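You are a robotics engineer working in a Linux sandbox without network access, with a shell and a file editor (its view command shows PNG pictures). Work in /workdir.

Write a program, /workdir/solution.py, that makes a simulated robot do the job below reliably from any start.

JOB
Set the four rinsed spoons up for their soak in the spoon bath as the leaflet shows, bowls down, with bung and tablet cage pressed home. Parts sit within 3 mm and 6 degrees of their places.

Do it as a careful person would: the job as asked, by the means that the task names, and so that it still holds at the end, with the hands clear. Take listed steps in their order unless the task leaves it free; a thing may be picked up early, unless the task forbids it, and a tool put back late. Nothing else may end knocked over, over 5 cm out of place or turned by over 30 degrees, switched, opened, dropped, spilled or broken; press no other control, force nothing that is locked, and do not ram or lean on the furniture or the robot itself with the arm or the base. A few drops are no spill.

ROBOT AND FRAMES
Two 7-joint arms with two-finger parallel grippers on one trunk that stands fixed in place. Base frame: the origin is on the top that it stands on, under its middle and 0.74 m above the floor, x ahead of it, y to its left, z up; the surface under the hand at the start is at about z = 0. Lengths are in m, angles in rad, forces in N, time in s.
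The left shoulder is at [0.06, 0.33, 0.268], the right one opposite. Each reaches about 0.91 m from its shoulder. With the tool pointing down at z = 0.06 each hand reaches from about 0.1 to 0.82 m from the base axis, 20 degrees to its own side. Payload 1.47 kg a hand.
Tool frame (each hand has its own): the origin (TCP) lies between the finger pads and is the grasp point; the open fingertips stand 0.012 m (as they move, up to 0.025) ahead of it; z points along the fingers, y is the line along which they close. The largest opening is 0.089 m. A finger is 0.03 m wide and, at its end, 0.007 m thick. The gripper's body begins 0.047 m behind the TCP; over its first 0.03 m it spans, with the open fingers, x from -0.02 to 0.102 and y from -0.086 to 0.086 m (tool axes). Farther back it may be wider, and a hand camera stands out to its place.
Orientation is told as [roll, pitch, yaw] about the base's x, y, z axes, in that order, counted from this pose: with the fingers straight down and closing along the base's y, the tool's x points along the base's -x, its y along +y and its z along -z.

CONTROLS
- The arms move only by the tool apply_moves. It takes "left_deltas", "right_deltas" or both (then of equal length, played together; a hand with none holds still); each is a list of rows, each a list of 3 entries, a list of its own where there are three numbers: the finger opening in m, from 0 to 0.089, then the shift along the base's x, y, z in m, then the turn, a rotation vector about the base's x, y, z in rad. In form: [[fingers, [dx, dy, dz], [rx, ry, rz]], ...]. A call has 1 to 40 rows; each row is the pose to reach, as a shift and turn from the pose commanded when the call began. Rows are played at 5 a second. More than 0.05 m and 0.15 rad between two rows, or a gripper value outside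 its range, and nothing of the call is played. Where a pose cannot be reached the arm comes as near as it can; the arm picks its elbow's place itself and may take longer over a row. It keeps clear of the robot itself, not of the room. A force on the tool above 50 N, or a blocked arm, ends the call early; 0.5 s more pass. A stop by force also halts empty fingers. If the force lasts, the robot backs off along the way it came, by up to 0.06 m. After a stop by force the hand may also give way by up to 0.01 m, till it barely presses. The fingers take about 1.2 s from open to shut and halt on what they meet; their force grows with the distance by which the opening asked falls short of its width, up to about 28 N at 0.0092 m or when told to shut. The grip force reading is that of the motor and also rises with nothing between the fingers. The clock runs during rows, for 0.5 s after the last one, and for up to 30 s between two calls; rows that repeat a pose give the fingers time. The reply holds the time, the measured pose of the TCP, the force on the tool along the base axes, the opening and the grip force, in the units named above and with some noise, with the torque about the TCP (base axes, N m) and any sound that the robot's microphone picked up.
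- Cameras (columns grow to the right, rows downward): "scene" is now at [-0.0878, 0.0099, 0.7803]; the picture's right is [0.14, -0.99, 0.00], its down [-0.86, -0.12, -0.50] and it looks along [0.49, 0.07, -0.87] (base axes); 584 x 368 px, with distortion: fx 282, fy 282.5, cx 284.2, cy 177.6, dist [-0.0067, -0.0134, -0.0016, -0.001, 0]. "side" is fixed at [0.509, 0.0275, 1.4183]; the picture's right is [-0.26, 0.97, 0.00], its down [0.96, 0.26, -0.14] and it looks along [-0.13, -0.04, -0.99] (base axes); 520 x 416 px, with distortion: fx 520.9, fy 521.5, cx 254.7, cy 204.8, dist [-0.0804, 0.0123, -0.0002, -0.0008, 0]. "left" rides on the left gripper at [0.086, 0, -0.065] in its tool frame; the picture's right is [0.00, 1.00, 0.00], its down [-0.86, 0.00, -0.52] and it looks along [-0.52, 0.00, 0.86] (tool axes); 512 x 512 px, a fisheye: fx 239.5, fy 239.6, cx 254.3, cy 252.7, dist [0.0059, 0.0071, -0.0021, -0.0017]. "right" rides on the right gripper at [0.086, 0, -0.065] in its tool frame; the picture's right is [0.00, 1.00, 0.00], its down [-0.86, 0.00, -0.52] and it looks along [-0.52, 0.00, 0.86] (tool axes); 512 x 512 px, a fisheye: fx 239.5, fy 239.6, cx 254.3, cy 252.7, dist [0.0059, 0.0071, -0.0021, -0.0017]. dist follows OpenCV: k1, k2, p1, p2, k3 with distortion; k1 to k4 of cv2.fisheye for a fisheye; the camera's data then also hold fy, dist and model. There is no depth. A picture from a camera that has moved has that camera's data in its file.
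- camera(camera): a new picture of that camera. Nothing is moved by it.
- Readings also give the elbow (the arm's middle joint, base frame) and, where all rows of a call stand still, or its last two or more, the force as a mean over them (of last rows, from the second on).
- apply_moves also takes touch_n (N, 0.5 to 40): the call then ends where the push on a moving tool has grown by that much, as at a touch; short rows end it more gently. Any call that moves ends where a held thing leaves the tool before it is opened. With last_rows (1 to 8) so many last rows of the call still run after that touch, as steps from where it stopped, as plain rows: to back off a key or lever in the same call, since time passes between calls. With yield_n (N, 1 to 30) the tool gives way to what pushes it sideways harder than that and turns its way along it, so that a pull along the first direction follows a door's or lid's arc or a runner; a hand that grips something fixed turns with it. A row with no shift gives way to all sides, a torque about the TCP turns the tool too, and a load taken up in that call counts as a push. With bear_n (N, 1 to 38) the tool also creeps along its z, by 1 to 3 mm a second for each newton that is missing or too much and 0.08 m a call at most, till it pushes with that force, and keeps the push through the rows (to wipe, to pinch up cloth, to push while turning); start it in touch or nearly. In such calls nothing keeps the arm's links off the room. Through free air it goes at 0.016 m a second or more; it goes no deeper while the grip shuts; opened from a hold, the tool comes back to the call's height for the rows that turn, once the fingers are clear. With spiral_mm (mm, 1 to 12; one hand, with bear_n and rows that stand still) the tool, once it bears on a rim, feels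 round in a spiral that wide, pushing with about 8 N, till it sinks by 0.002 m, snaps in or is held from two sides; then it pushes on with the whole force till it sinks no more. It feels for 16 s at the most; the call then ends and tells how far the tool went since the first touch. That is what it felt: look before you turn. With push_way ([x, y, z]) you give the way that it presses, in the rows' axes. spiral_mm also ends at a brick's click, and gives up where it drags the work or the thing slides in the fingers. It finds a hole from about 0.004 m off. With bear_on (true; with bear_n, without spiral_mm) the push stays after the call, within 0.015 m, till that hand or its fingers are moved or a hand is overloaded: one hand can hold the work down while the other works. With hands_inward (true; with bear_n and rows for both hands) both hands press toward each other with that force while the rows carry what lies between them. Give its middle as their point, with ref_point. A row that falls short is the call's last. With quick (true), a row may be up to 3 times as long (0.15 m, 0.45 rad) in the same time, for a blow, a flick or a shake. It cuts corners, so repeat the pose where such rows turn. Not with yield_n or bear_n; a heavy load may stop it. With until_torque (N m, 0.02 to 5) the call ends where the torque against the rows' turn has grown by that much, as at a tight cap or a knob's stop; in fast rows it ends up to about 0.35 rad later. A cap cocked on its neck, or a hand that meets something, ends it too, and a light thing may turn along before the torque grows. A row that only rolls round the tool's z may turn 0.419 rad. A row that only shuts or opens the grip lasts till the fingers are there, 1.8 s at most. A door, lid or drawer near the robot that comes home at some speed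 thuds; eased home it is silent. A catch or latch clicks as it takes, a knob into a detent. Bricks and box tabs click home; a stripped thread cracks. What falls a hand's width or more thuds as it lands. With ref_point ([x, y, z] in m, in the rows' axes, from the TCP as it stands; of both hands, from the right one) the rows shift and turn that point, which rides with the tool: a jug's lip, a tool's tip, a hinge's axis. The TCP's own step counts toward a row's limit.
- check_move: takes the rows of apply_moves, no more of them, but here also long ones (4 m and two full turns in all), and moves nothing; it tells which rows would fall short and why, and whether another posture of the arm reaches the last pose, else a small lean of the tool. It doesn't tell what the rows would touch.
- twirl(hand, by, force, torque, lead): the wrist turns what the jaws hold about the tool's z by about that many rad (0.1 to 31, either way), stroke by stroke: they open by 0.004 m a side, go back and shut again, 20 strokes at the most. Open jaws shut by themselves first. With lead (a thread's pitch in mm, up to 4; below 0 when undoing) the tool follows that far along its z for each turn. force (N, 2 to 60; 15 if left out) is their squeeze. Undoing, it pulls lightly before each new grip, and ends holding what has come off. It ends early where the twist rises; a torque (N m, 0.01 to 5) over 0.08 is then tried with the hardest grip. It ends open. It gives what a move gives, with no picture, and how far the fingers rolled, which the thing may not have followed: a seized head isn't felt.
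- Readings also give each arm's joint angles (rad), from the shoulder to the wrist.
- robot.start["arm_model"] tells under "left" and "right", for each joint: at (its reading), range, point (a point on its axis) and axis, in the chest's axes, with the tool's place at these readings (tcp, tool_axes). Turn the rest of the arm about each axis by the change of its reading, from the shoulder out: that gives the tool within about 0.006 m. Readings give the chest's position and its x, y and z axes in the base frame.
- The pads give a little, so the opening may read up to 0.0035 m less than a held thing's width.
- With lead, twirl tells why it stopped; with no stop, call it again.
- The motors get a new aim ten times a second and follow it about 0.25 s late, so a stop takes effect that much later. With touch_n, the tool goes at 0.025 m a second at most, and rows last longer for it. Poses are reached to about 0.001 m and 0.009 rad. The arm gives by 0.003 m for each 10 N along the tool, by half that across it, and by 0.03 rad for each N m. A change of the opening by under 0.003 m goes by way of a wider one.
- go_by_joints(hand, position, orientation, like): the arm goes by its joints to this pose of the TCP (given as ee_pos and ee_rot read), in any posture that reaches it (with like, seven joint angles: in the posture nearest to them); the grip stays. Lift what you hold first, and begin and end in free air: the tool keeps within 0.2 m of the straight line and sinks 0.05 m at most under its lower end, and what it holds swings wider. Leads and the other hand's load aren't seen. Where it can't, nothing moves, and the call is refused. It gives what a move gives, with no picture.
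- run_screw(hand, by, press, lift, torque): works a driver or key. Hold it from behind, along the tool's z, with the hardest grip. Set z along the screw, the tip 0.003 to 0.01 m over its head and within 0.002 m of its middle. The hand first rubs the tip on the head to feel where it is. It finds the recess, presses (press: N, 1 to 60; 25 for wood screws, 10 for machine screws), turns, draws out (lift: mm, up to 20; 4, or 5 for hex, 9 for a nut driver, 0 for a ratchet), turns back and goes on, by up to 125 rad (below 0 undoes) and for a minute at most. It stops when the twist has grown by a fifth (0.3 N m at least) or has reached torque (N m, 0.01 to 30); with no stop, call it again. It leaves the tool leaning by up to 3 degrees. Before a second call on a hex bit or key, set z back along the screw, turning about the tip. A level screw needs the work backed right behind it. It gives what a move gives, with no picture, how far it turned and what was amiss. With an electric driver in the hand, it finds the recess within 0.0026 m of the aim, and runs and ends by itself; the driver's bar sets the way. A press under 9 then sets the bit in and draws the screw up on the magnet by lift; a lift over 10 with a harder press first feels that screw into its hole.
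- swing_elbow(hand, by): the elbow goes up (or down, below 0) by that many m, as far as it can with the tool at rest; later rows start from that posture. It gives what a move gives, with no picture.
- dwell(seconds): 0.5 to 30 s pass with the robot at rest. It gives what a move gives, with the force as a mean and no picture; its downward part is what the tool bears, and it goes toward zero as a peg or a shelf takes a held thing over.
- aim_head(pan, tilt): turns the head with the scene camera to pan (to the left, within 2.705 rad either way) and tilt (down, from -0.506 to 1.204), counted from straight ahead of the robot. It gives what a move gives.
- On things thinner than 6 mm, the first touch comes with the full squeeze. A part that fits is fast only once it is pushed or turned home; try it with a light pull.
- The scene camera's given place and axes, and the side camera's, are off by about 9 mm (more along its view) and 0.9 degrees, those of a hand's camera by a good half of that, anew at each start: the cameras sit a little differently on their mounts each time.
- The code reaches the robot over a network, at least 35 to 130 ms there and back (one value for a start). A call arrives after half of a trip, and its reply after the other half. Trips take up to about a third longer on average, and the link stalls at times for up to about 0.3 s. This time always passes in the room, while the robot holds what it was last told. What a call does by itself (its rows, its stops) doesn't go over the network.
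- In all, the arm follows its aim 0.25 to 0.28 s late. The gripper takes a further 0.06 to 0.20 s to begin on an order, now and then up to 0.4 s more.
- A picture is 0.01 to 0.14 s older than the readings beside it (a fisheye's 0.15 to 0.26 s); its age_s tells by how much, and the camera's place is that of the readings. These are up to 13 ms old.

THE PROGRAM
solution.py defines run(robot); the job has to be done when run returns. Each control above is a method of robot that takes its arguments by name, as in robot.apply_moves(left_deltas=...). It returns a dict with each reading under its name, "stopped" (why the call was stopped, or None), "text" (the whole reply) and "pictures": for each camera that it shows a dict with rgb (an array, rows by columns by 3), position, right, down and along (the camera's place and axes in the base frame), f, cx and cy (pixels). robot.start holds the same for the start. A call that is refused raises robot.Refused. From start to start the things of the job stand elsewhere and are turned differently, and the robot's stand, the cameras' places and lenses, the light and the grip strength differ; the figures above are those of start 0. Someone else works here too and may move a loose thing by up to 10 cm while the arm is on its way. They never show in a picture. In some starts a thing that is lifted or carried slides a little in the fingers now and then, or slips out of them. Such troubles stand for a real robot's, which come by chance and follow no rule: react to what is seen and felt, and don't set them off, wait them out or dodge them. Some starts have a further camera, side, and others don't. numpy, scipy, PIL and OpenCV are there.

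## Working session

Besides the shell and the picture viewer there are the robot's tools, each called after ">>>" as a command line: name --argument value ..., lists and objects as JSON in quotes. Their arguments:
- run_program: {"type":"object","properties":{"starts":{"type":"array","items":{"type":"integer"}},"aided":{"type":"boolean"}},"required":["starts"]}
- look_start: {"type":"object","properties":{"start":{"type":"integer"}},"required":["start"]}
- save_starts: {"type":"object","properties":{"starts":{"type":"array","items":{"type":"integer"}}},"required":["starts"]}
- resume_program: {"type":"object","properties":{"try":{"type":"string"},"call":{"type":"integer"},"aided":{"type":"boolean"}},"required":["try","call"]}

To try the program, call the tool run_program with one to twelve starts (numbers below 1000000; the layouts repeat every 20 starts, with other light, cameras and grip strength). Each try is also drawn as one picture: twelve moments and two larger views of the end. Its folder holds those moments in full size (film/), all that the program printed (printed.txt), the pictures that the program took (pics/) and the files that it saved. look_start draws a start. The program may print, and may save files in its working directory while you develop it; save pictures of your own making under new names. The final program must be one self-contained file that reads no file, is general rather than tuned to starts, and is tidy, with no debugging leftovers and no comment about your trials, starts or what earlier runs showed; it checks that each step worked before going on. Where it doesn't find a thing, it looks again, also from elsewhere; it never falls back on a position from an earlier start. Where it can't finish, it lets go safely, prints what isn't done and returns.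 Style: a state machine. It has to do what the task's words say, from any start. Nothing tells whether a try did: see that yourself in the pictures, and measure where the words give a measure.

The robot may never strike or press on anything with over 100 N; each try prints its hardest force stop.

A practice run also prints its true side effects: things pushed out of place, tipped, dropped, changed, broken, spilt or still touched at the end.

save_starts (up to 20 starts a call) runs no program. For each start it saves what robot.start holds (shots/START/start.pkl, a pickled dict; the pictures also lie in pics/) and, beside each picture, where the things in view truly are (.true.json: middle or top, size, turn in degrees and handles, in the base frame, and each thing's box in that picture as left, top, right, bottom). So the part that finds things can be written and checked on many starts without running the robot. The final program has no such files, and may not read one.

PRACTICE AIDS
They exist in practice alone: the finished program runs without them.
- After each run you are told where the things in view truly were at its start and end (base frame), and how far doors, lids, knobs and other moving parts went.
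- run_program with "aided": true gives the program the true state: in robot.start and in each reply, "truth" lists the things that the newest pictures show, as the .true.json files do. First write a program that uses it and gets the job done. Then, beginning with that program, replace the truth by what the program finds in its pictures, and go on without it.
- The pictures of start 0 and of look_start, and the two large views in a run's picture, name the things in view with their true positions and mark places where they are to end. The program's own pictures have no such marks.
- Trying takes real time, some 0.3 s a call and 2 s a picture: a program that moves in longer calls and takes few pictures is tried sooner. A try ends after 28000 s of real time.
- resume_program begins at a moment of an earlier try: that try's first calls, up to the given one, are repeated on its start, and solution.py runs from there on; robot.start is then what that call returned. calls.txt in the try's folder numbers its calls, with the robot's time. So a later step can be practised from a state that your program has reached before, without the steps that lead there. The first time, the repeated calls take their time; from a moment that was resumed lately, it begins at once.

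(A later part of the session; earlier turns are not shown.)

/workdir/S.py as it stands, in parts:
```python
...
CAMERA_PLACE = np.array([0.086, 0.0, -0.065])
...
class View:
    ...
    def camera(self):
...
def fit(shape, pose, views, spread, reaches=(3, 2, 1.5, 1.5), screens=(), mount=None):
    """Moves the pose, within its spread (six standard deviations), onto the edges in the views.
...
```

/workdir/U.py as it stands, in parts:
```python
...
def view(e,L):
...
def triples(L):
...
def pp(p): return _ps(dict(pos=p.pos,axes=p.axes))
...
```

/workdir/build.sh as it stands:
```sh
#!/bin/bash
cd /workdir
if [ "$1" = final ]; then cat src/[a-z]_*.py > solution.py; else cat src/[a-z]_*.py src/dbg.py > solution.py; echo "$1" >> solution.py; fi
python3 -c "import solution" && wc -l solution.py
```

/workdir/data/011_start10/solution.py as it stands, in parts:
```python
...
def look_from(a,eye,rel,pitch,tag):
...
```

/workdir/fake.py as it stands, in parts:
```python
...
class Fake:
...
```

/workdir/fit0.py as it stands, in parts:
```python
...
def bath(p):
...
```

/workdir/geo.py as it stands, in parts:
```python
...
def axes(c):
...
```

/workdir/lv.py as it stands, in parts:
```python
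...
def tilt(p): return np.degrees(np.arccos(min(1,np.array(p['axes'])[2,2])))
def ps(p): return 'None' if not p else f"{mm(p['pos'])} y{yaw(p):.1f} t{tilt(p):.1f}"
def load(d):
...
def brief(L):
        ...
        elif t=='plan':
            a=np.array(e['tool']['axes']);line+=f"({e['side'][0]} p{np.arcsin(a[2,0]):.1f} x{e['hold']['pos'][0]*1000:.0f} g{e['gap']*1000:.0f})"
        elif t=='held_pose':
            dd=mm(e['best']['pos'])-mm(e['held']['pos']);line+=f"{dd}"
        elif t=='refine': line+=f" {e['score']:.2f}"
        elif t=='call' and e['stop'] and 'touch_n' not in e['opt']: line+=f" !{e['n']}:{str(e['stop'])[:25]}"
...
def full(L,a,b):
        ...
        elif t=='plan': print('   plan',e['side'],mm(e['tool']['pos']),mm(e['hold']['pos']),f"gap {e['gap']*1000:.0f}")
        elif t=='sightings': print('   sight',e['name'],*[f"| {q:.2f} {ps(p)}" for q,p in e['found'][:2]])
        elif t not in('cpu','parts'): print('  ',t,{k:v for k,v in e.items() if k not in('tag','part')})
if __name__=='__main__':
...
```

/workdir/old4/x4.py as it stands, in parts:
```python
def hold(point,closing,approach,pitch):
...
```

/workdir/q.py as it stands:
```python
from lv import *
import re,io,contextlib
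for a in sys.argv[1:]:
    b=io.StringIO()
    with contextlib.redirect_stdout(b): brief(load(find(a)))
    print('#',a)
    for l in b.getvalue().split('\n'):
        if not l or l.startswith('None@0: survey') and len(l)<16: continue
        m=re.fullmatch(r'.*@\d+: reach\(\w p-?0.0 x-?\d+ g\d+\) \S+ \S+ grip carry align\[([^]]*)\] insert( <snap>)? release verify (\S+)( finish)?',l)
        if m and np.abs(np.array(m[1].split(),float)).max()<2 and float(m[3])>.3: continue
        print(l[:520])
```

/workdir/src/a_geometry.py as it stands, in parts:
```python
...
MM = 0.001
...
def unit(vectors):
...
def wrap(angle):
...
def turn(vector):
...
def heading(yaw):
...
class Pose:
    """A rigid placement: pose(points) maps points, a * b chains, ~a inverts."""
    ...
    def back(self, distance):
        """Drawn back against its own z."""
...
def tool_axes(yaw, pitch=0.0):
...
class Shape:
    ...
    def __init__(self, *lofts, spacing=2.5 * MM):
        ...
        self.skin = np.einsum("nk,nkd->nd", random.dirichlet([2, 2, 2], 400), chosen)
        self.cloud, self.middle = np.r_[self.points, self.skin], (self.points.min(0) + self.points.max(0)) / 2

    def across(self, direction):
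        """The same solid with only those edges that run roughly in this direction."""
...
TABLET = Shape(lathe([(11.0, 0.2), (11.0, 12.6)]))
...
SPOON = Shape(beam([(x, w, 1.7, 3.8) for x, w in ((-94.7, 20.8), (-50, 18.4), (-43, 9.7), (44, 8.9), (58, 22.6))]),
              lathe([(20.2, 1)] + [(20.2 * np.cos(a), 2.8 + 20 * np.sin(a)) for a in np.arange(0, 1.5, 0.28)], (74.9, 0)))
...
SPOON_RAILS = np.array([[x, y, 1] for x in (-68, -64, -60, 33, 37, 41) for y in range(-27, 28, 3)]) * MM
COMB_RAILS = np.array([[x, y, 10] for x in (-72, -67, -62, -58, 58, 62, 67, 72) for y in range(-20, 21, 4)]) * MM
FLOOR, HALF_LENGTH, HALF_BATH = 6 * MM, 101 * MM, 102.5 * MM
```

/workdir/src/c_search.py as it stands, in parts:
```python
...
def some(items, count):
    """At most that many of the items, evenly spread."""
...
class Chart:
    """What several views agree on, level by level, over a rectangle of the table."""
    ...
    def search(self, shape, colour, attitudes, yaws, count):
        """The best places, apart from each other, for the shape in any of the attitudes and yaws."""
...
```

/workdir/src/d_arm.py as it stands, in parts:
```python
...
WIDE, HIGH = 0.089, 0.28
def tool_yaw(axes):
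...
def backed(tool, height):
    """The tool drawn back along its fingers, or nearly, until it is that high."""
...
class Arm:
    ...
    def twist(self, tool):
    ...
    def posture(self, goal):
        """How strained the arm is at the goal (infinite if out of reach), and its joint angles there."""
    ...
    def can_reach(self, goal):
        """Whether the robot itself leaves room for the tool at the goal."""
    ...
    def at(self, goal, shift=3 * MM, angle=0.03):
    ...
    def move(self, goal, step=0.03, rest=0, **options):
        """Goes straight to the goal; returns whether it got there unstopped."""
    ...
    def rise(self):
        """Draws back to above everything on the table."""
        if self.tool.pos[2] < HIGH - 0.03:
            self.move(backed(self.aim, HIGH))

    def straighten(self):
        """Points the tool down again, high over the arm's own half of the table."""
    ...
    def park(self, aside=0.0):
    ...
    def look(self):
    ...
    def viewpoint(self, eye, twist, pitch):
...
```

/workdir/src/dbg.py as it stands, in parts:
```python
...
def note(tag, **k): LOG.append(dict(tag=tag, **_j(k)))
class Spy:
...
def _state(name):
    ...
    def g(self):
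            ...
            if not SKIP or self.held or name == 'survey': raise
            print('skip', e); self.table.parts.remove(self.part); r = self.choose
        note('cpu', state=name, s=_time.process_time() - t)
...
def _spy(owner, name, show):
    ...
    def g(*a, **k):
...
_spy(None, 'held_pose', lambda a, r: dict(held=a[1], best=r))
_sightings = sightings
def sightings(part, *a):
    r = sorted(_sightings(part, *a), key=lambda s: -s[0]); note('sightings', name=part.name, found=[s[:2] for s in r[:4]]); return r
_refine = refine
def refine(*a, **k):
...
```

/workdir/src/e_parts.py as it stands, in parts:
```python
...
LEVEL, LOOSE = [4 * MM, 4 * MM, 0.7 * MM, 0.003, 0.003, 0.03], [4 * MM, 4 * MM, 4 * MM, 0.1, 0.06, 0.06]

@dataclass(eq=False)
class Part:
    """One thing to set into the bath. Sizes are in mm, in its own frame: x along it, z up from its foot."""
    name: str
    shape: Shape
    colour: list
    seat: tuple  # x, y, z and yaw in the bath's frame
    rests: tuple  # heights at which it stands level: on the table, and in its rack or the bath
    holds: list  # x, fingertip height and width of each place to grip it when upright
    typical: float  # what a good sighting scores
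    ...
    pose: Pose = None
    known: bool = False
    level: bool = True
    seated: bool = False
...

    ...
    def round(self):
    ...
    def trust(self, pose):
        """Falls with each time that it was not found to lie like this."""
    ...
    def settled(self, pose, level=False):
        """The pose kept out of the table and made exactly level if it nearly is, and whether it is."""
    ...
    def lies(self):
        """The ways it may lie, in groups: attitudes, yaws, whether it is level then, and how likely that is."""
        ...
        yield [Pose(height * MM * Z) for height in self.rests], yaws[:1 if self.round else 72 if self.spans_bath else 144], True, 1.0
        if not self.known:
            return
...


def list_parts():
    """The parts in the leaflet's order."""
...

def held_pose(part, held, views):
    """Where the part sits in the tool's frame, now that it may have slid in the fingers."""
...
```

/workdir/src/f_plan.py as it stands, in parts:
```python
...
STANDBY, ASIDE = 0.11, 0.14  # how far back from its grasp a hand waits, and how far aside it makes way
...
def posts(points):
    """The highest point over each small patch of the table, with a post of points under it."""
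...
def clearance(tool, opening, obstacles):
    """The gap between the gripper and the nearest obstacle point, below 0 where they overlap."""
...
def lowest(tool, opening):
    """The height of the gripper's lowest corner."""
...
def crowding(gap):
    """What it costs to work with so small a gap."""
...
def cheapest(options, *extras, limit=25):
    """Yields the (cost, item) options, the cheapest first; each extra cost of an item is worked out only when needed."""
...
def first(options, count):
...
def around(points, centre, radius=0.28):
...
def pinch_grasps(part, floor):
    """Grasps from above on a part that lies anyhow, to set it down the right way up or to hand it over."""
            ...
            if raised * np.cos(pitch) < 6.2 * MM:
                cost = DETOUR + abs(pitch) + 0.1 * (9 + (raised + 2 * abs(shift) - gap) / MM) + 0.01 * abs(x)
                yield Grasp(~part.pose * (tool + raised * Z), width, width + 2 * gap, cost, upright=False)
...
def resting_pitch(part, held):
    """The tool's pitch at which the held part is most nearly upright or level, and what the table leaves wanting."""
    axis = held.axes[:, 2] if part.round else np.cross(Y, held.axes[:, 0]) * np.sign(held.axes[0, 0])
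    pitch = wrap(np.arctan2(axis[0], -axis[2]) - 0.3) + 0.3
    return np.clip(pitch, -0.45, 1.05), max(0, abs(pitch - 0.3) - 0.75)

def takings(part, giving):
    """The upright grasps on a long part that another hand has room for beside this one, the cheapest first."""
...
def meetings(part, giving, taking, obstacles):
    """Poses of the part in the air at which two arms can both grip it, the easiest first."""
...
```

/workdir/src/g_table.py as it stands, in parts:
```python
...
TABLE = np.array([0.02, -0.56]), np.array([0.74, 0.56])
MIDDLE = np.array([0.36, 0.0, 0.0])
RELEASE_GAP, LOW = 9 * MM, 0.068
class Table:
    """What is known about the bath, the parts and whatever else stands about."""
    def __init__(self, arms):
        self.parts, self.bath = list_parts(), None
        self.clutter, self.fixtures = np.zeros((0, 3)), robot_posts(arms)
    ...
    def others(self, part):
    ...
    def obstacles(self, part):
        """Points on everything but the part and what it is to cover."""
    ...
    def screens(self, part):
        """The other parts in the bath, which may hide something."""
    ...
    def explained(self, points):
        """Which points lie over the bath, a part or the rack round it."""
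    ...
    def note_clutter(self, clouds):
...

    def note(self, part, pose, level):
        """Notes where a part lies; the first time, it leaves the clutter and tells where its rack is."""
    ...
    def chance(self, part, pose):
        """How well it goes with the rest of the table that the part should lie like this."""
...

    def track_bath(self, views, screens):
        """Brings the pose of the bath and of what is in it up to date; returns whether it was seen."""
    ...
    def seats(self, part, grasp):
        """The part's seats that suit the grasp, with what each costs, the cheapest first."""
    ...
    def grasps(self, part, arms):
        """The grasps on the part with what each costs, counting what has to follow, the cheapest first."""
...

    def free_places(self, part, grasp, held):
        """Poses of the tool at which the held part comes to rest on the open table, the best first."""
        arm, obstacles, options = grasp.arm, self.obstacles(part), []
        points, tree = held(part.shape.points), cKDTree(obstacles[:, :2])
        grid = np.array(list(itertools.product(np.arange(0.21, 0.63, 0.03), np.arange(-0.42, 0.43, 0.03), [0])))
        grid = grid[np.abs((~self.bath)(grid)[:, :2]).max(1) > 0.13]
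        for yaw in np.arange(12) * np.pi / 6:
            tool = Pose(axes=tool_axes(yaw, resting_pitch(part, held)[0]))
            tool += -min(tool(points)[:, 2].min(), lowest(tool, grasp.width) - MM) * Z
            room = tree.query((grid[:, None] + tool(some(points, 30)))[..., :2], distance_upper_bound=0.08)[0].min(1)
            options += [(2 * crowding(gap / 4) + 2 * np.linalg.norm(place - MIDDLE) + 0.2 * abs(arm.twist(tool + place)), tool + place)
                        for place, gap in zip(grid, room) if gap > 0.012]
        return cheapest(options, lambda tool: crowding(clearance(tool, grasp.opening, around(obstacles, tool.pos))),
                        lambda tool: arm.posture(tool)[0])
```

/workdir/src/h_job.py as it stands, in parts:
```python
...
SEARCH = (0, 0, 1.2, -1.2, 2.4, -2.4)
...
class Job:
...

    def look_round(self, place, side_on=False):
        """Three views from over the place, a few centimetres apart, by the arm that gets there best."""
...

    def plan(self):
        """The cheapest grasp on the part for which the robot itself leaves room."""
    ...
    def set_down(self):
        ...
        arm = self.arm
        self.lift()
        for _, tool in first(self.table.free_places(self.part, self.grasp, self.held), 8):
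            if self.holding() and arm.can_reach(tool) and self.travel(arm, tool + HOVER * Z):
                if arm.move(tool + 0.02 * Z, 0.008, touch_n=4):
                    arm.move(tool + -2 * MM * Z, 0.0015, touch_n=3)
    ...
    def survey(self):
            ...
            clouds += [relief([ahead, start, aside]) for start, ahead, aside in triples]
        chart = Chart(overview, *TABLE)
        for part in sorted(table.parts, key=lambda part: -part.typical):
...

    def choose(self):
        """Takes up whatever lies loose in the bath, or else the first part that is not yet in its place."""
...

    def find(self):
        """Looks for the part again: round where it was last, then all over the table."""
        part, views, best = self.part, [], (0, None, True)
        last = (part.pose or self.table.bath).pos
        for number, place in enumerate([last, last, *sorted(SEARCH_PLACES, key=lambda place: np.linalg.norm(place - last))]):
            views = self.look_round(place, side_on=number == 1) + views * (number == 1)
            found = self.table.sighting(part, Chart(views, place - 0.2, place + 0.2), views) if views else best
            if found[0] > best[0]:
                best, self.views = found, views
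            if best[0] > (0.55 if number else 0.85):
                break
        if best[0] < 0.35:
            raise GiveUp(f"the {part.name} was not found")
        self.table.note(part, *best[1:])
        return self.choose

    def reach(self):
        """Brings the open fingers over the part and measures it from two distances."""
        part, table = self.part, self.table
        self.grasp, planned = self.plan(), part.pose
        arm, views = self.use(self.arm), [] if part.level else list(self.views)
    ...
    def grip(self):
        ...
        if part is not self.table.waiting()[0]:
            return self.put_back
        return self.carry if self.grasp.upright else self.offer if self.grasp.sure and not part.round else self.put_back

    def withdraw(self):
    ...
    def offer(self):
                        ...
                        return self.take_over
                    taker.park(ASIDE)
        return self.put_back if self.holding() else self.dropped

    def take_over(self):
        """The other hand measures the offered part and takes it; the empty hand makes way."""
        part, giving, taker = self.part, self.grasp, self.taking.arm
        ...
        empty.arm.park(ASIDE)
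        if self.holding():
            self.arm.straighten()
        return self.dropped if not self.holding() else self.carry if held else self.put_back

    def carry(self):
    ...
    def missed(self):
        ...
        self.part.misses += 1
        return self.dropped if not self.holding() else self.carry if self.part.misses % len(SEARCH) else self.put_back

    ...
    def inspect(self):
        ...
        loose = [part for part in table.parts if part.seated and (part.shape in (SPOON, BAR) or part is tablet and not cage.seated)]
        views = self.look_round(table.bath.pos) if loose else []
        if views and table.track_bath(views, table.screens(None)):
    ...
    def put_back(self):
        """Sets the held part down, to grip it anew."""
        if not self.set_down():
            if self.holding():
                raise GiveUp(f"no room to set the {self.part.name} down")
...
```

```bash
cd /workdir; python3 - <<'E'
def sub(f,a,b):
    s=open(f).read();assert s.count(a)==1,(f,a,s.count(a));open(f,'w').write(s.replace(a,b))
f='src/h_job.py'
sub(f,'''        self.lift()
        if options and self.holding():
            giver.rise()
        for _, self.taking in''','''        self.lift()
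        if not (options and self.holding() and giver.rise() and giver.straighten()):
            return self.put_back
        for _, self.taking in''')
sub(f,'''                    taker.park(ASIDE)
        return self.put_back if self.holding() else self.dropped
''','''                    taker.park(ASIDE)
        if self.holding():
            giver.straighten()
        return self.put_back
''')
sub(f,'''        if self.holding():
            self.arm.straighten()
        return self.dropped if not self.holding() else self.carry if held else self.put_back
''','''        if self.holding():
            self.arm.straighten()
        return self.carry if held and self.holding() else self.put_back
''')
sub(f,'''        return self.put_back if self.holding() else self.dropped

    def align''','''        return self.put_back

    def align''')
sub(f,'''        if not self.set_down():
            if self.holding():''','''        if not (self.holding() and self.set_down()):
            if self.holding():''')
sub(f,'''        return self.dropped if not self.holding() else self.carry if self.part.misses % len(SEARCH) else self.put_back''','''        return self.carry if self.holding() and self.part.misses % len(SEARCH) else self.put_back''')
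sub('src/d_arm.py','''        if self.tool.pos[2] < HIGH - 0.03:
            self.move(backed(self.aim, HIGH))
''','''        return self.tool.pos[2] > HIGH - 0.03 or self.move(backed(self.aim, HIGH))
''')
sub('src/dbg.py',"self.table.parts.remove(self.part); r","self.part.seated = self.part.snaps = True; self.part.pose = Pose([2, 2, 0]); r")
sub('lv.py',"""line+=f"({e['side'][0]} p{""","""line+=f"({e['side'][0]}{'' if e.get('upright',1) else ' PINCH'} p{""")
sub('lv.py',"""        elif t=='refine': line+=""","""        elif t=='sightings' and cur: line+=f" q{e['found'][0][0]:.2f}/t{tilt(e['found'][0][1]):.0f}" if e['found'] else ' q-'
        elif t=='giveup': line+=' GIVEUP'
        elif t=='refine': line+=""")
sub('lv.py',"{k:v for k,v in e.items() if k not in('tag','part')}","{k:v for k,v in e.items() if k not in('tag','part','poses')}")
sub('q.py',r"insert( <snap>)? release verify (\S+)( finish)?",r"(?:feel )?insert( <snap>)? release (\S+)( finish)?")
E
cat > t_fall.py <<'E'
from U import *
from fake import Fake
def world(d,start):
    L=load(find(d));m=[u for u in L if u['tag']=='parts'][0]
    j=Job(Fake('data/012_start4',start));T=j.table;T.bath=Pose(**m['bath'])
    for p in T.parts: T.note(p,Pose(**m['poses'][p.name]),True)
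    T.note_clutter([p for p in pickle.load(open(f'data/{d}/rel.pkl','rb')) if len(p)])
    return j,T
if __name__=='__main__':
  for d in sys.argv[1:]:
    j,T=world(d,int(d.split('start')[1])%20)
    for p in T.parts:
        j.part=p;t=time.time();g=j.plan();tool=p.pose*g.hold;t1=time.time();j.travel(g.arm,tool.back(.11))
        print(p.name,g.arm.side,g.upright,'pitch %.2f'%np.arcsin(tool.axes[2,0]),g.hold.pos*1000,'gap %.1f'%(1000*clearance(tool,g.opening,T.obstacles(p))),'%.1f %.1f'%(t1-t,time.time()-t1))
        p.pose=p.seats(T.bath)[0];p.seated=True
E
python3 t_fall.py 018_start17 018_start5
cat > t_fall2.py <<'E'
from t_fall import *
j,T=world('018_start7',7)
for i,roll,tl in((0,119,0),(0,180,0),(1,90,0),(2,90,0),(2,180,0),(3,90,0),(4,-90,0),(4,60,0),(5,180,.11),(5,180,-.11),(9,90,0)):
    p=T.parts[i];old=p.pose;pose=Pose([.45,.02,0],turn(1.2*Z)@turn(tl*Y)@turn(np.radians(roll)*X));pose+=-pose(p.shape.points)[:,2].min()*Z
    p.pose,p.level=pose,False;j.part=p;t=time.time();g=j.grasp=j.plan();tool=pose*g.hold
    print(p.name,roll,g.arm.side,g.upright,'cost %.1f pitch %.2f w%.1f'%(g.cost,np.arcsin(tool.axes[2,0]),g.width*1000),g.hold.pos*1000,'low %.1f gap %.1f'%(1000*lowest(tool,g.width),1000*clearance(tool,g.opening,T.obstacles(p))),'%.1fs'%(time.time()-t))
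    t=time.time()
    if p.round:
        c,fp=next(T.free_places(p,g,~g.hold));q=fp*~g.hold;print('    put',pp(q),'low %.1f'%(1000*q(p.shape.points)[:,2].min()),round(c,1),'%.1fs'%(time.time()-t))
    else:
        for c,k in first(takings(p,g),1):
            k.arm=j.other(g.arm);print('    take',round(c,1),k.hold.pos*1000,k.hold.axes[:,2])
            for c,m in first(meetings(p,g,k,T.obstacles(p)),2): print('       meet',round(c,1),(m*g.hold).pos,(m*g.hold).axes[:,2],(m*k.hold).pos,(m*k.hold).axes[:,2],'%.1fs'%(time.time()-t))
    p.pose,p.level=old,True
E
python3 t_fall2.py
```

```text
bung left True pitch 0.00 [ 0.   0.  33.2] gap -1.6 0.8 0.0
tablet left True pitch 0.00 [ 0.   0.  30.1] gap 5.8 0.2 0.0
tablet cage left True pitch 0.00 [ 0.   0.  28.4] gap 12.2 0.3 0.0
blue comb left True pitch 0.00 [ 0.   0.  36.8] gap 7.4 0.1 0.0
white comb left True pitch 0.00 [ 0.   0.  36.8] gap 27.3 0.2 0.0
white spoon right True pitch 0.00 [12.5  0.  24.6] gap 5.5 0.2 0.0
first brown spoon right True pitch 0.00 [12.5  0.  24.6] gap 5.5 0.1 0.0
second brown spoon right True pitch 0.00 [12.5  0.  24.6] gap 5.5 0.1 0.0
red spoon right True pitch 0.00 [12.5  0.  24.6] gap 5.5 0.2 0.0
weight bar right True pitch 0.00 [ 0.  0. 39.] gap 11.2 0.1 0.0
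bung left True pitch 0.00 [ 0.   0.  33.2] gap 2.7 0.4 0.0
tablet left True pitch 0.00 [ 0.   0.  30.1] gap 4.8 0.3 0.0
tablet cage left True pitch 0.00 [ 0.   0.  28.4] gap 11.9 0.3 0.0
blue comb right True pitch 0.00 [ 0.   0.  36.8] gap 4.9 0.3 0.0
white comb right True pitch 0.00 [20.   0.  36.8] gap 12.7 0.6 0.0
white spoon right True pitch 0.00 [12.5  0.  24.6] gap 5.5 0.2 0.0
first brown spoon right True pitch 0.00 [12.5  0.  24.6] gap 5.5 0.1 0.0
second brown spoon left True pitch 0.00 [12.5  0.  24.6] gap 5.5 0.2 0.1
red spoon left True pitch 0.00 [12.5  0.  24.6] gap 5.5 0.2 0.0
weight bar right True pitch 0.00 [ 0.  0. 39.] gap 34.0 0.2 0.0
bung 119 right False cost 7.2 pitch 0.20 w27.2 [-0.  15.7  0.1] low 0.9 gap 6.2 0.8s
    put [ 238.1 -418.9   14.4] y-120.0 t81.8 low 1.7 1.3 1.5s
bung 180 left False cost 7.0 pitch 0.00 w27.2 [  0.1   0.1 -11.8] low 3.5 gap 19.0 5.4s
    put [640.3 300.   20.7] y-101.6 t119.8 low 5.8 0.8 0.2s
tablet 90 right False cost 7.0 pitch 0.00 w22.0 [-0.  17.2  6.5] low 3.0 gap 11.6 0.6s
    put [ 238.6 -419.2   11.9] y-120.0 t64.2 low 2.2 1.3 1.9s
tablet cage 90 right False cost 7.0 pitch 0.00 w36.6 [-0.1 16.   8.9] low 9.9 gap 7.3 0.8s
    put [ 240.8 -420.6   16.2] y-120.0 t64.2 low -0.0 1.5 1.7s
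tablet cage 180 left False cost 7.0 pitch 0.00 w36.6 [-0.  -0.1 -7.4] low 0.0 gap 14.9 3.8s
    put [606.4 300.   24.3] y-101.6 t119.8 low 0.0 0.8 0.2s
blue comb 90 right False cost 8.4 pitch 0.00 w34.0 [-90.   21.2  17. ] low -1.0 gap 12.8 0.1s
    take 0.4 [20.   0.  36.8] [ 0.  0. -1.]
       meet 1.6 [0.4 0.  0.3] [-0.2  0.4 -0.9] [ 0.3 -0.   0.3] [ 0.4 -0.8 -0.5] 0.3s
       meet 2.0 [ 0.4 -0.   0.4] [ 0.3  0.9 -0.4] [0.3 0.  0.3] [ 0.5 -0.5 -0.7] 0.5s
white comb -90 left False cost 7.5 pitch -0.00 w34.0 [  0.  -21.2  17. ] low -1.0 gap 6.4 0.3s
    take 1.8 [55.   0.  36.8] [ 0.  0. -1.]
       meet 1.5 [0.4 0.  0.3] [ 0.3 -0.9 -0.4] [ 0.3 -0.   0.3] [ 0.5  0.5 -0.7] 0.2s
       meet 1.6 [ 0.4 -0.   0.3] [-0.2 -0.4 -0.9] [0.3 0.  0.3] [ 0.4  0.8 -0.5] 0.3s
white comb 60 left False cost 8.2 pitch 0.00 w31.8 [-90.   11.4  23.5] low -1.0 gap 11.5 1.6s
white spoon 180 left False cost 7.7 pitch 0.00 w19.9 [-67.7  -0.  -14.3] low 27.5 gap 19.5 0.5s
    take 0.2 [12.5  0.  24.6] [ 0.  0. -1.]
       meet 4.8 [0.4 0.  0.4] [-0.1 -1.  -0.1] [ 0.3 -0.   0.3] [0. 1. 0.] 0.6s
       meet 5.0 [0.3 0.  0.4] [ 0.1 -1.  -0.1] [ 0.4 -0.   0.3] [-0.  1. -0.] 0.7s
white spoon 180 left False cost 7.9 pitch -0.00 w19.8 [-61.7  -0.  -16.5] low -1.0 gap 10.0 0.3s
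    take 0.2 [12.5  0.  24.6] [ 0.  0. -1.]
       meet 4.9 [0.4 0.  0.4] [ 0.1 -1.   0.1] [ 0.3 -0.   0.3] [0. 1. 0.] 0.7s
       meet 5.0 [0.3 0.  0.3] [-0.1 -1.  -0.1] [ 0.4 -0.   0.4] [ 0.  1. -0.] 0.7s
weight bar 90 left False cost 8.1 pitch 0.00 w9.3 [-80.   20.4   4.6] low -1.0 gap 12.8 0.3s
    take 0.6 [ 0.  0. 39.] [ 0.  0. -1.]
       meet 1.5 [0.3 0.  0.3] [ 0.5 -0.5 -0.7] [ 0.4 -0.   0.4] [ 0.3  0.9 -0.4] 0.2s
       meet 1.7 [ 0.3 -0.   0.3] [ 0.4 -0.8 -0.5] [0.4 0.  0.3] [-0.2  0.4 -0.9] 0.3s
```

```bash
cd /workdir; cat > tmp_a.py <<'E'
from t_fall import *
j,T=world('018_start7',7)
for i,roll,tl in((0,119,0),(0,180,0),(1,90,0),(2,90,0),(2,180,0)):
    p=T.parts[i];old=p.pose;pose=Pose([.47,.2,0],turn(1.2*Z)@turn(tl*Y)@turn(np.radians(roll)*X));pose+=-pose(p.shape.points)[:,2].min()*Z
    p.pose,p.level=pose,False;j.part=p
    print(p.name,roll,sorted({round(float(np.arcsin((pose*g.hold).axes[2,0])),2) for g in pinch_grasps(p,0)}))
    for c,g in first(T.grasps(p,j.arms),3):
        tool=pose*g.hold;print('   ',g.arm.side,'cost %.1f %.1f pitch %.2f yaw %.1f'%(c,g.cost,np.arcsin(tool.axes[2,0]),tool_yaw(tool.axes)),np.array(resting_pitch(p,~g.hold)),'gap %.1f'%(1000*clearance(tool,g.opening,T.obstacles(p))))
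    p.pose,p.level=old,True
for d in SURVEYS[1:]:
    L=load(find(d));F=[e['F'][2] for e in L if e['tag']=='call' and e['part']=='weight bar' and 7<e['w']*1000<9 and e['pos'][2]>.1 and not e['stop']]
    if F: print(d,np.mean(F),len(F))
E
python3 tmp_a.py
```

```text
bung 119 [-0.55, -0.38, -0.2, 0.0, 0.2, 0.4, 0.6, 0.9]
    left cost 13.7 7.4 pitch 0.40 yaw 2.8 [1.1 1.4] gap 11.7
    left cost 14.1 7.8 pitch 0.40 yaw 2.8 [1.1 1.4] gap 11.7
    right cost 14.3 7.0 pitch 0.00 yaw -0.4 [-0.5  1.6] gap 16.3
bung 180 [-0.55, -0.38, -0.2, 0.0, 0.2, 0.4, 0.6, 0.9]
    left cost 15.0 7.2 pitch -0.20 yaw -1.5 [1.1 1.9] gap 19.0
    left cost 15.0 7.2 pitch -0.20 yaw -1.2 [1.1 1.9] gap 18.7
    left cost 15.0 7.4 pitch -0.38 yaw -1.5 [1.1 1.7] gap 16.0
tablet 90 [-0.55, -0.38, -0.2, 0.0, 0.2, 0.4, 0.6, 0.9]
    left cost 11.8 7.5 pitch 0.40 yaw 2.8 [1.1 0.9] gap 10.1
    left cost 12.2 7.9 pitch 0.40 yaw 2.8 [1.1 0.9] gap 10.1
    right cost 12.4 7.0 pitch 0.00 yaw -0.4 [-0.5  1.1] gap 14.1
tablet cage 90 [-0.55, -0.38, -0.2, 0.0, 0.2, 0.4, 0.6, 0.9]
    left cost 11.8 7.4 pitch 0.40 yaw 2.8 [1.1 0.9] gap 7.6
    left cost 12.2 7.8 pitch 0.40 yaw 2.8 [1.1 0.9] gap 7.6
    right cost 12.4 7.4 pitch 0.40 yaw 2.8 [1.1 0.9] gap 7.6
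tablet cage 180 [-0.55, -0.38, -0.2, 0.0, 0.2, 0.4, 0.6, 0.9]
    left cost 15.2 7.3 pitch -0.20 yaw -1.2 [1.1 1.9] gap 17.7
    left cost 15.2 7.4 pitch -0.20 yaw -1.5 [1.1 1.9] gap 17.7
    left cost 15.4 7.8 pitch -0.38 yaw -1.5 [1.1 1.7] gap 15.9
018_start3 -1.8666666666666665 3
018_start7 -2.266666666666667 3
018_start10 -2.566666666666667 3
018_start14 -1.8736842105263154 19
018_start26 -1.7000000000000002 3
```

```bash
cd /workdir; python3 - <<'E'
def sub(f,a,b):
    s=open(f).read();assert s.count(a)==1,(f,a,s.count(a));open(f,'w').write(s.replace(a,b))
f='src/f_plan.py'
sub(f,'''    pitch = wrap(np.arctan2(axis[0], -axis[2]) - 0.3) + 0.3
    return np.clip(pitch, -0.45, 1.05), max(0, abs(pitch - 0.3) - 0.75)''','''    beyond = wrap(np.arctan2(axis[0], -axis[2]) - 0.3)
    if part.shape is TABLET:
        beyond = wrap(2 * beyond) / 2
    return 0.3 + np.clip(beyond, -0.75, 0.75), max(0, abs(beyond) - 0.75)''')
sub(f,'+ 0.01 * abs(x)','+ 0.015 * abs(x)')
f='src/g_table.py'
s=open(f).read();a=s.index('    def free_places')
open(f,'w').write(s[:a]+'''    def free_places(self, part, grasp, held):
        """Poses of the tool at which the held part comes to rest on the open table, the best first."""
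        arm, obstacles, options = grasp.arm, self.obstacles(part), []
        points, tree, (pitch, wanting) = held(part.shape.points), cKDTree(obstacles[:, :2]), resting_pitch(part, held)
        grid = np.array(list(itertools.product(np.arange(0.21, 0.61, 0.03), np.arange(-0.39, 0.4, 0.03), [0])))
        grid = grid[np.abs((~self.bath)(grid)[:, :2]).max(1) > 0.13]
        for yaw in np.arange(12) * np.pi / 6:
            tool = Pose(axes=tool_axes(yaw, pitch))
            tool += -min(tool(points)[:, 2].min(), lowest(tool, grasp.width) - MM) * Z
            room = tree.query((grid[:, None] + tool(some(points, 30)))[..., :2], distance_upper_bound=0.08)[0].min(1)
            options += [(2 * crowding(gap / 4) + 3 * np.linalg.norm(place - MIDDLE) + 0.2 * abs(arm.twist(tool + place)), tool + place)
                        for place, gap in zip(grid, room) if gap > 0.012]

        def room_to_turn_on(tool):
            if wanting < 0.7:
                return 0
            again = Pose((tool * held)(part.shape.middle), tool_axes(tool_yaw(tool.axes), 0.6 - pitch)).back(0.017)
            return min(4, crowding(clearance(again, grasp.opening, around(obstacles, tool.pos))) + arm.posture(again)[0])

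        return cheapest(options, lambda tool: crowding(clearance(tool, grasp.opening, around(obstacles, tool.pos))),
                        lambda tool: arm.posture(tool)[0], room_to_turn_on)
''')
E
python3 t_fall2.py | head -10
cat > tmp_a.py <<'E'
from t_fall import *
j,T=world('018_start4',4);L=load(find('018_start4'))
P=[e for e in L if 'pic' in e and e['tag']=='find'][:3];views=[view(e,L) for e in P]
print([u for u in P[0]['truth'] if 'bung' in u['name']]);place=np.array(P[0]['pos'])
for p in T.parts[:4]+T.parts[5:6]+T.parts[-1:]:
    t=time.time();r=sorted(sightings(p,Chart(views,place-.2,place+.2),views,lambda q:T.chance(p,q)),key=lambda s:-s[0])
    print(p.name,'%.1fs'%(time.time()-t),*['| %.2f %s'%(q,pp(u)) for q,u,l in r[:4]])
E
python3 tmp_a.py
```

```text
bung 119 right False cost 7.2 pitch 0.20 w27.2 [-0.  15.7  0.1] low 0.9 gap 6.2 0.8s
    put [542.2 270.   14.4] y90.0 t81.8 low 1.7 5.9 6.6s
bung 180 left False cost 7.0 pitch 0.00 w27.2 [  0.1   0.1 -11.8] low 3.5 gap 19.0 5.5s
    put [610.3 300.   20.7] y-101.6 t119.8 low 5.8 1.2 0.2s
tablet 90 right False cost 7.0 pitch 0.00 w22.0 [-0.  17.2  6.5] low 3.0 gap 11.6 0.3s
    put [519.1 345.7  23.7] y-30.0 t150.2 low 7.3 1.7 1.3s
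tablet cage 90 right False cost 7.0 pitch 0.00 w36.6 [-0.1 16.   8.9] low 9.9 gap 7.3 0.8s
    put [539.  270.1  16.2] y90.0 t64.2 low -0.0 6.0 6.0s
tablet cage 180 left False cost 7.0 pitch 0.00 w36.6 [-0.  -0.1 -7.4] low 0.0 gap 14.9 3.8s
    put [606.4 300.   24.3] y-101.6 t119.8 low 0.0 1.2 0.2s
[{'name': 'drain bung', 'centre': [0.439, -0.19, 0.008], 'size': [0.027, 0.027, 0.017], 'yaw': 106.0, 'tilt': 180, 'foot_top_z': [0.0, 0.017]}]
bung 2.1s | 1.45 [ 440.  -190.2   17.4] y-79.9 t178.6 | 1.28 [ 440.2 -190.3    6. ] y-0.1 t0.0 | 1.06 [255.1  40.5  16.8] y159.9 t179.5 | 1.02 [ 437.7 -187.7   18.2] y40.4 t148.7
tablet 1.4s | 0.68 [170.4 -12.    0. ] y0.0 t0.0 | 0.46 [251.3  44.9   8.2] y39.4 t49.6 | 0.44 [253.5  45.2   6.5] y21.0 t38.0 | 0.41 [168.7 -11.    6.6] y79.2 t38.5
tablet cage 2.2s | 0.29 [384.8  76.2  31.5] y159.8 t179.7 | 0.22 [384.7  72.   18.3] y-179.8 t89.8 | 0.22 [385.2  57.5  25.8] y-179.6 t23.7 | 0.16 [385.2  53.7  27.7] y-179.0 t62.6
blue comb 14.6s | 0.13 [509.9  20.5   7.9] y89.7 t65.9 | 0.11 [312.   45.8  15.4] y105.4 t10.4 | 0.11 [510.2 -98.6   6.1] y89.6 t67.0 | 0.10 [509.4 -80.6   8. ] y89.7 t66.6
white spoon 14.3s | 1.04 [ 282.  -208.4   28.4] y0.0 t177.9 | 1.01 [ 283.7 -208.    23. ] y0.1 t0.0 | 0.96 [ 284.  -207.9   23. ] y0.2 t0.0 | 0.68 [502.3 -40.3  22.2] y-88.7 t65.0
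weight bar 14.3s | 1.00 [510.6 -73.3   5.3] y90.1 t66.1 | 0.79 [510.  -45.7   6.9] y89.9 t65.2 | 0.66 [510.5  -6.8   6. ] y89.5 t65.0 | 0.50 [506.7 -73.2  13. ] y86.1 t68.2
```

```bash
cd /workdir; python3 - <<'E'
def sub(f,a,b):
    s=open(f).read();assert s.count(a)==1,(f,a,s.count(a));open(f,'w').write(s.replace(a,b))
def between(f,a,b,new):
    s=open(f).read();i=s.index(a);k=s.index(b,i);open(f,'w').write(s[:i]+new+s[k:])
f='src/e_parts.py'
between(f,'def sightings','def held_pose','''@dataclass
class Sighting:
    pose: Pose
    level: bool
    promise: float  # what colour and likelihood make of the fit's score
    quality: float = 0.0  # near 1 for a true one


''')
sub(f,'''    known: bool = False
''','''    origin: Pose = None
''')
sub(f,'if not self.known:','if not self.origin:')
f='src/g_table.py'
sub(f,'self.parts, self.bath = list_parts(), None','self.parts, self.bath, self.overview = list_parts(), None, []')
between(f,'    def note(self','    def track_bath','''    def note(self, part, sighting):
        """Notes where a part lies; the first time, it leaves the clutter and tells where its rack is."""
        part.pose, part.level = part.settled(sighting.pose, sighting.level)
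        if not part.origin:
            part.origin = part.pose
            self.clutter = self.clutter[~self.explained(self.clutter) | (self.clutter[:, 2] > LOW)]
            if part.pose.pos[2] > MM and not part.round:
                self.fixtures = np.r_[self.fixtures, posts(part.pose(SPOON_RAILS if part.shape is SPOON else COMB_RAILS))]

    def chance(self, part, pose):
        """How well it goes with the bath and the other parts that the part should lie like this."""
        points = (~self.bath * pose)(part.shape.points)
        outset = np.abs(points[points[:, 2] < 0.042, :2]).max(1) - HALF_BATH
        if (outset < -4 * MM).any() and ((outset > 8 * MM).any() or not part.origin):
            return 0.0
        shares = [np.mean(other.shape.tree.query((~other.pose * pose)(part.shape.skin), distance_upper_bound=4 * MM)[0] < 1)
                  for other in self.others(part)]
        return np.clip(1.3 - 2 * sum(shares), 0, 1)

    def familiar(self, part, pose):
        """How well the pose fits something else that was there from the beginning."""
        if not part.origin or any(np.linalg.norm((other.origin(part.shape.middle) - pose(part.shape.middle))[:2]) < 12 * MM
                                  for other in self.parts if other.origin and other.shape is part.shape):
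            return 0.0
        views = sorted(self.overview, key=lambda view: np.linalg.norm(view.camera.pos - pose.pos))[:4]
        return fit(part.shape, pose, views, [MM, MM, MM, 0.005, 0.005, 0.005], (2, 1.5))[1]

    def judged(self, part, sightings, views):
        """The sightings fitted to the views and rated, the best first."""
        rated = []
        for sighting in sightings:
            spread = [4 * MM, 4 * MM, 2 * MM, *LEVEL[3:]] if sighting.level else LOOSE
            pose, score = refine(part, sighting.pose, views, spread, self.screens(part), (4, 3, 2, 1.5))
            score -= max(0, self.familiar(part, pose) - 0.25 * score)
            rated.append(replace(sighting, pose=pose, quality=score * sighting.promise * self.chance(part, pose) * part.trust(pose)))
        return sorted(rated, key=lambda sighting: -sighting.quality)

    def sightings(self, part, chart, views):
        """Places in the chart where the part may lie, the best first."""
        found = []
        for attitudes, yaws, level, likelihood in part.lies():
            places = (place for place in chart.search(part.shape, part.colour, attitudes, yaws, 40) if self.chance(part, place[0]) > 0.3)
            found += [Sighting(pose, level, agreement * likelihood / part.typical) for pose, agreement in first(places, 6)]
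        return self.judged(part, found, views)

''')
sub('src/a_geometry.py','''(self.points.min(0) + self.points.max(0)) / 2
''','''(self.points.min(0) + self.points.max(0)) / 2
        self.tree = cKDTree(self.cloud)
''')
f='src/h_job.py'
between(f,'    def look_round','    def plan','''    def look_from(self, options):
        """Views from the best of the (cost, (arm, poses)) options that can be reached."""
        obstacles = self.table.obstacles(self.part)
        options = cheapest(options, lambda option: crowding(min(clearance(pose, WIDE, obstacles) for pose in option[1]) - 15 * MM),
                           lambda option: option[0].posture(option[1][0])[0] / 4, limit=8)
        for _, (arm, poses) in first(options, 8):
            arm.grip = WIDE
            if self.use(arm).can_reach(poses[0]) and self.travel(arm, poses[0]):
                return [arm.look() for pose in poses if arm.at(pose) or arm.move(pose, rest=1)]
        return []

    def look_down(self, place, side_on=False):
        """Three views from over the place, a few centimetres apart."""
        options = []
        for arm, twist, height, inward in itertools.product(self.arms, (0, -1.3, 1.3), (0.24, 0.33), (0, 0.07, 0.14)):
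            eye = (place + inward * unit(MIDDLE - place)) * [1, 1, 0] + height * Z
            eye += 0.03 * heading(arm.facing(eye) + twist * arm.outward)
            poses = [arm.viewpoint(eye, twist, 0.45) + 0.035 * heading(angle) for angle in (np.pi, -1.05, 1.05)]
            options.append((4 * (height + inward) + np.linalg.norm(eye - arm.shoulder) + 0.5 * (side_on != bool(twist)), (arm, poses)))
        return self.look_from(options)

    def look_round(self, place):
        """Slanting views of the place from three sides."""
        views, facing = [], min(self.arms, key=lambda arm: np.linalg.norm(arm.tool.pos - place)).facing(place)
        for side in (-2.0, 0, 2.0):
            options = []
            for arm, swerve, height, away in itertools.product(self.arms, (0, -0.35, 0.35, -0.7, 0.7), (0.19, 0.26), (0.13, 0.08)):
                axes = tool_axes(facing + side + swerve)
                eye = place * [1, 1, 0] + away * axes[:, 0] + height * Z
                cost = abs(swerve) + 8 * (height - away) + 2 * np.linalg.norm(arm.tool.pos - place)
                options.append((cost, (arm, [Pose(eye - axes @ CAMERA_PLACE, axes)])))
            views += self.look_from(options)
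        return views

''')
between(f,'        chart = Chart(overview','    def choose','''        chart, table.overview = Chart(overview, *TABLE), overview
        for part in sorted(table.parts, key=lambda part: -part.typical):
            found = table.sightings(part, chart, overview)
            if found and found[0].quality > 0.55:
                table.note(part, found[0])
        table.note_clutter(clouds)
        return self.choose

''')
between(f,'    def find','    def reach','''    def find(self):
        """Looks for the part again: round where it was last, then all over the table."""
        part, table, best = self.part, self.table, Sighting(None, True, 0)
        last = (part.pose or table.bath).pos
        for number, place in enumerate([last, last, *sorted(SEARCH_PLACES, key=lambda place: np.linalg.norm(place - last))]):
            views = self.look_down(place, side_on=number == 1)
            found = table.sightings(part, Chart(views, place - 0.2, place + 0.2), views) if views else []
            if found and found[0].quality > 0.35:
                views += self.look_round(found[0].pose(part.shape.middle))
                better = table.judged(part, found[:10], views)[0]
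                if better.quality > best.quality:
                    best, self.views = better, views
            if best.quality > 0.55:
                break
        if best.quality < 0.3:
            raise GiveUp(f"the {part.name} was not found")
        table.note(part, best)
        return self.choose

''')
sub(f,'self.look_round(table.bath.pos)','self.look_down(table.bath.pos)')
f='src/dbg.py'
between(f,'_sightings = ','_refine = ',"_spy(Table, 'judged', lambda a, r: dict(name=a[1].name, found=[(s.quality, s.pose, s.level, s.promise) for s in r[:5]], views=len(a[3])))\n")
sub('lv.py',"t=='sightings' and cur","t=='judged' and cur")
sub('lv.py',"""elif t=='sightings': print('   sight',e['name'],*[f"| {q:.2f} {ps(p)}" for q,p in e['found'][:2]])""","""elif t=='judged': print('   sight',e['name'],*[f"| {q:.2f} {ps(p)}" for q,p,*_ in e['found'][:3]])""")
sub('t_fall.py',"T.note(p,Pose(**m['poses'][p.name]),True)","T.note(p,Sighting(Pose(**m['poses'][p.name]),True,1))\n    T.overview=[view(t[0],L) for t in triples(L)]")
E
cat > tmp_a.py <<'E'
from t_fall import *
j,T=world('018_start4',4);L=load(find('018_start4'))
P=[e for e in L if 'pic' in e and e['tag']=='find'][:3];views=[view(e,L) for e in P]
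place=np.array(P[0]['pos'])
for p in T.parts[:3]+T.parts[5:6]+T.parts[-1:]:
    t=time.time();r=T.sightings(p,Chart(views,place-.2,place+.2),views)
    print(p.name,'%.1fs'%(time.time()-t),*['| %.2f %s f%.2f'%(s.quality,pp(s.pose),T.familiar(p,s.pose)) for s in r[:4]])
for d in SURVEYS:
    j,T=world(d,0) if d!='016_start0' else (None,None)
    if not j: continue
    old={p.name:p.pose for p in T.parts};T2=Table(j.arms);T2.bath=T.bath;ch=Chart(T.overview,*TABLE);o=[]
    for p in sorted(T2.parts,key=lambda p:-p.typical):
        f=T2.sightings(p,ch,T.overview);T2.note(p,f[0]);o.append('%.2f/%.2f(%.0f)'%(f[0].quality,f[1].quality,1000*np.linalg.norm(p.pose.pos-old[p.name].pos)))
    print(d,*o)
E
python3 tmp_a.py
```

```text
bung 3.5s | 1.45 [ 440.  -190.2   17.4] y-79.9 t178.6 f0.01 | 1.28 [ 440.2 -190.3    4.4] y-0.1 t0.0 f0.01 | 1.02 [ 437.7 -187.7   16.4] y40.4 t148.7 f0.01 | 0.90 [ 440.9 -192.1    4.9] y-159.5 t21.5 f0.01
tablet 2.2s | 0.35 [171.6 -12.   13.3] y60.8 t53.5 f0.06 | 0.31 [ 286.2 -224.7   29.5] y-179.3 t101.7 f0.18 | 0.31 [ 210.9 -163.2   25.2] y3.6 t86.7 f0.12 | 0.27 [170.4 -12.   -1.2] y0.0 t0.0 f0.37
tablet cage 3.6s | 0.29 [384.8  76.2  31.5] y159.8 t179.7 f0.08 | 0.22 [384.7  72.   17.3] y-179.8 t89.8 f0.00 | 0.22 [385.2  57.5  25.8] y-179.6 t23.7 f0.06 | 0.16 [385.2  53.7  27.7] y-179.0 t62.6 f0.03
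white spoon 15.4s | 1.04 [ 282.  -208.4   28.4] y0.0 t177.9 f0.00 | 1.01 [ 283.7 -208.    23.6] y0.1 t0.1 f0.00 | 0.96 [ 284.  -207.9   24.2] y0.2 t0.8 f0.00 | 0.59 [490.5 -71.6  43.6] y-89.2 t66.8 f0.17
weight bar 15.5s | 0.60 [510.5  -6.8   6. ] y89.5 t65.0 f0.11 | 0.54 [510.  -45.7   6.9] y89.9 t65.2 f0.22 | 0.48 [510.6 -73.3   5.3] y90.1 t66.1 f0.33 | 0.33 [573.8 -74.   71.9] y-90.3 t133.5 f0.17
018_start3 1.14/0.14(0) 1.24/0.27(0) 1.18/0.19(0) 1.06/0.26(0) 1.75/1.66(0) 1.66/0.26(0) 1.65/0.17(0) 0.81/0.28(0) 0.86/0.39(0) 0.97/0.56(1)
018_start4 1.25/0.17(0) 1.01/0.20(0) 1.35/0.19(0) 1.04/0.21(0) 1.72/1.57(0) 1.57/0.24(0) 1.57/0.18(0) 0.90/0.37(0) 1.07/0.41(0) 1.11/0.68(0)
018_start5 1.25/0.13(0) 1.11/0.23(0) 1.20/0.20(0) 1.06/0.25(0) 1.56/1.39(0) 1.39/0.21(0) 1.58/0.19(0) 0.82/0.54(0) 0.78/0.33(0) 0.93/0.51(0)
018_start7 1.09/0.17(0) 1.06/0.21(0) 1.23/0.24(0) 0.98/0.26(0) 1.57/1.47(0) 1.47/0.23(0) 1.56/0.14(0) 0.81/0.36(0) 0.85/0.34(0) 1.03/0.62(0)
018_start10 1.20/0.16(0) 1.17/0.20(0) 1.44/0.23(0) 1.00/0.26(0) 1.66/1.45(0) 1.45/0.23(0) 1.62/0.14(0) 0.97/0.38(0) 1.10/0.46(0) 1.22/0.71(0)
018_start14 1.20/0.18(0) 0.70/0.28(0) 1.35/0.15(0) 0.91/0.26(0) 1.53/1.47(0) 1.47/0.23(0) 1.61/0.19(0) 1.18/0.48(0) 1.14/0.51(0) 1.13/0.59(0)
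018_start17 1.24/0.17(0) 1.24/0.31(0) 0.54/0.22(0) 1.02/0.24(0) 1.61/1.55(0) 1.55/0.24(0) 1.61/0.16(0) 1.05/0.34(0) 1.02/0.43(0) 1.17/0.66(0)
018_start26 1.23/0.17(0) 1.27/0.29(0) 1.32/0.20(0) 0.93/0.32(0) 1.58/1.54(0) 1.54/0.24(0) 1.57/0.17(0) 1.10/0.40(0) 0.95/0.42(0) 1.22/0.73(0)
```

```bash
cd /workdir; python3 t_fall.py 018_start3 | head -3; ./build.sh "INJECT, COUNT, SKIP, MOST_TRIES = [''], 4, True, 14"
```

```text
bung left True pitch 0.00 [ 0.   0.  33.2] gap 11.8 0.3 0.0
tablet right True pitch 0.00 [ 0.   0.  30.1] gap 20.8 0.1 0.0
tablet cage left True pitch 0.00 [ 0.   0.  28.4] gap 28.2 0.2 0.0
1712 solution.py
```

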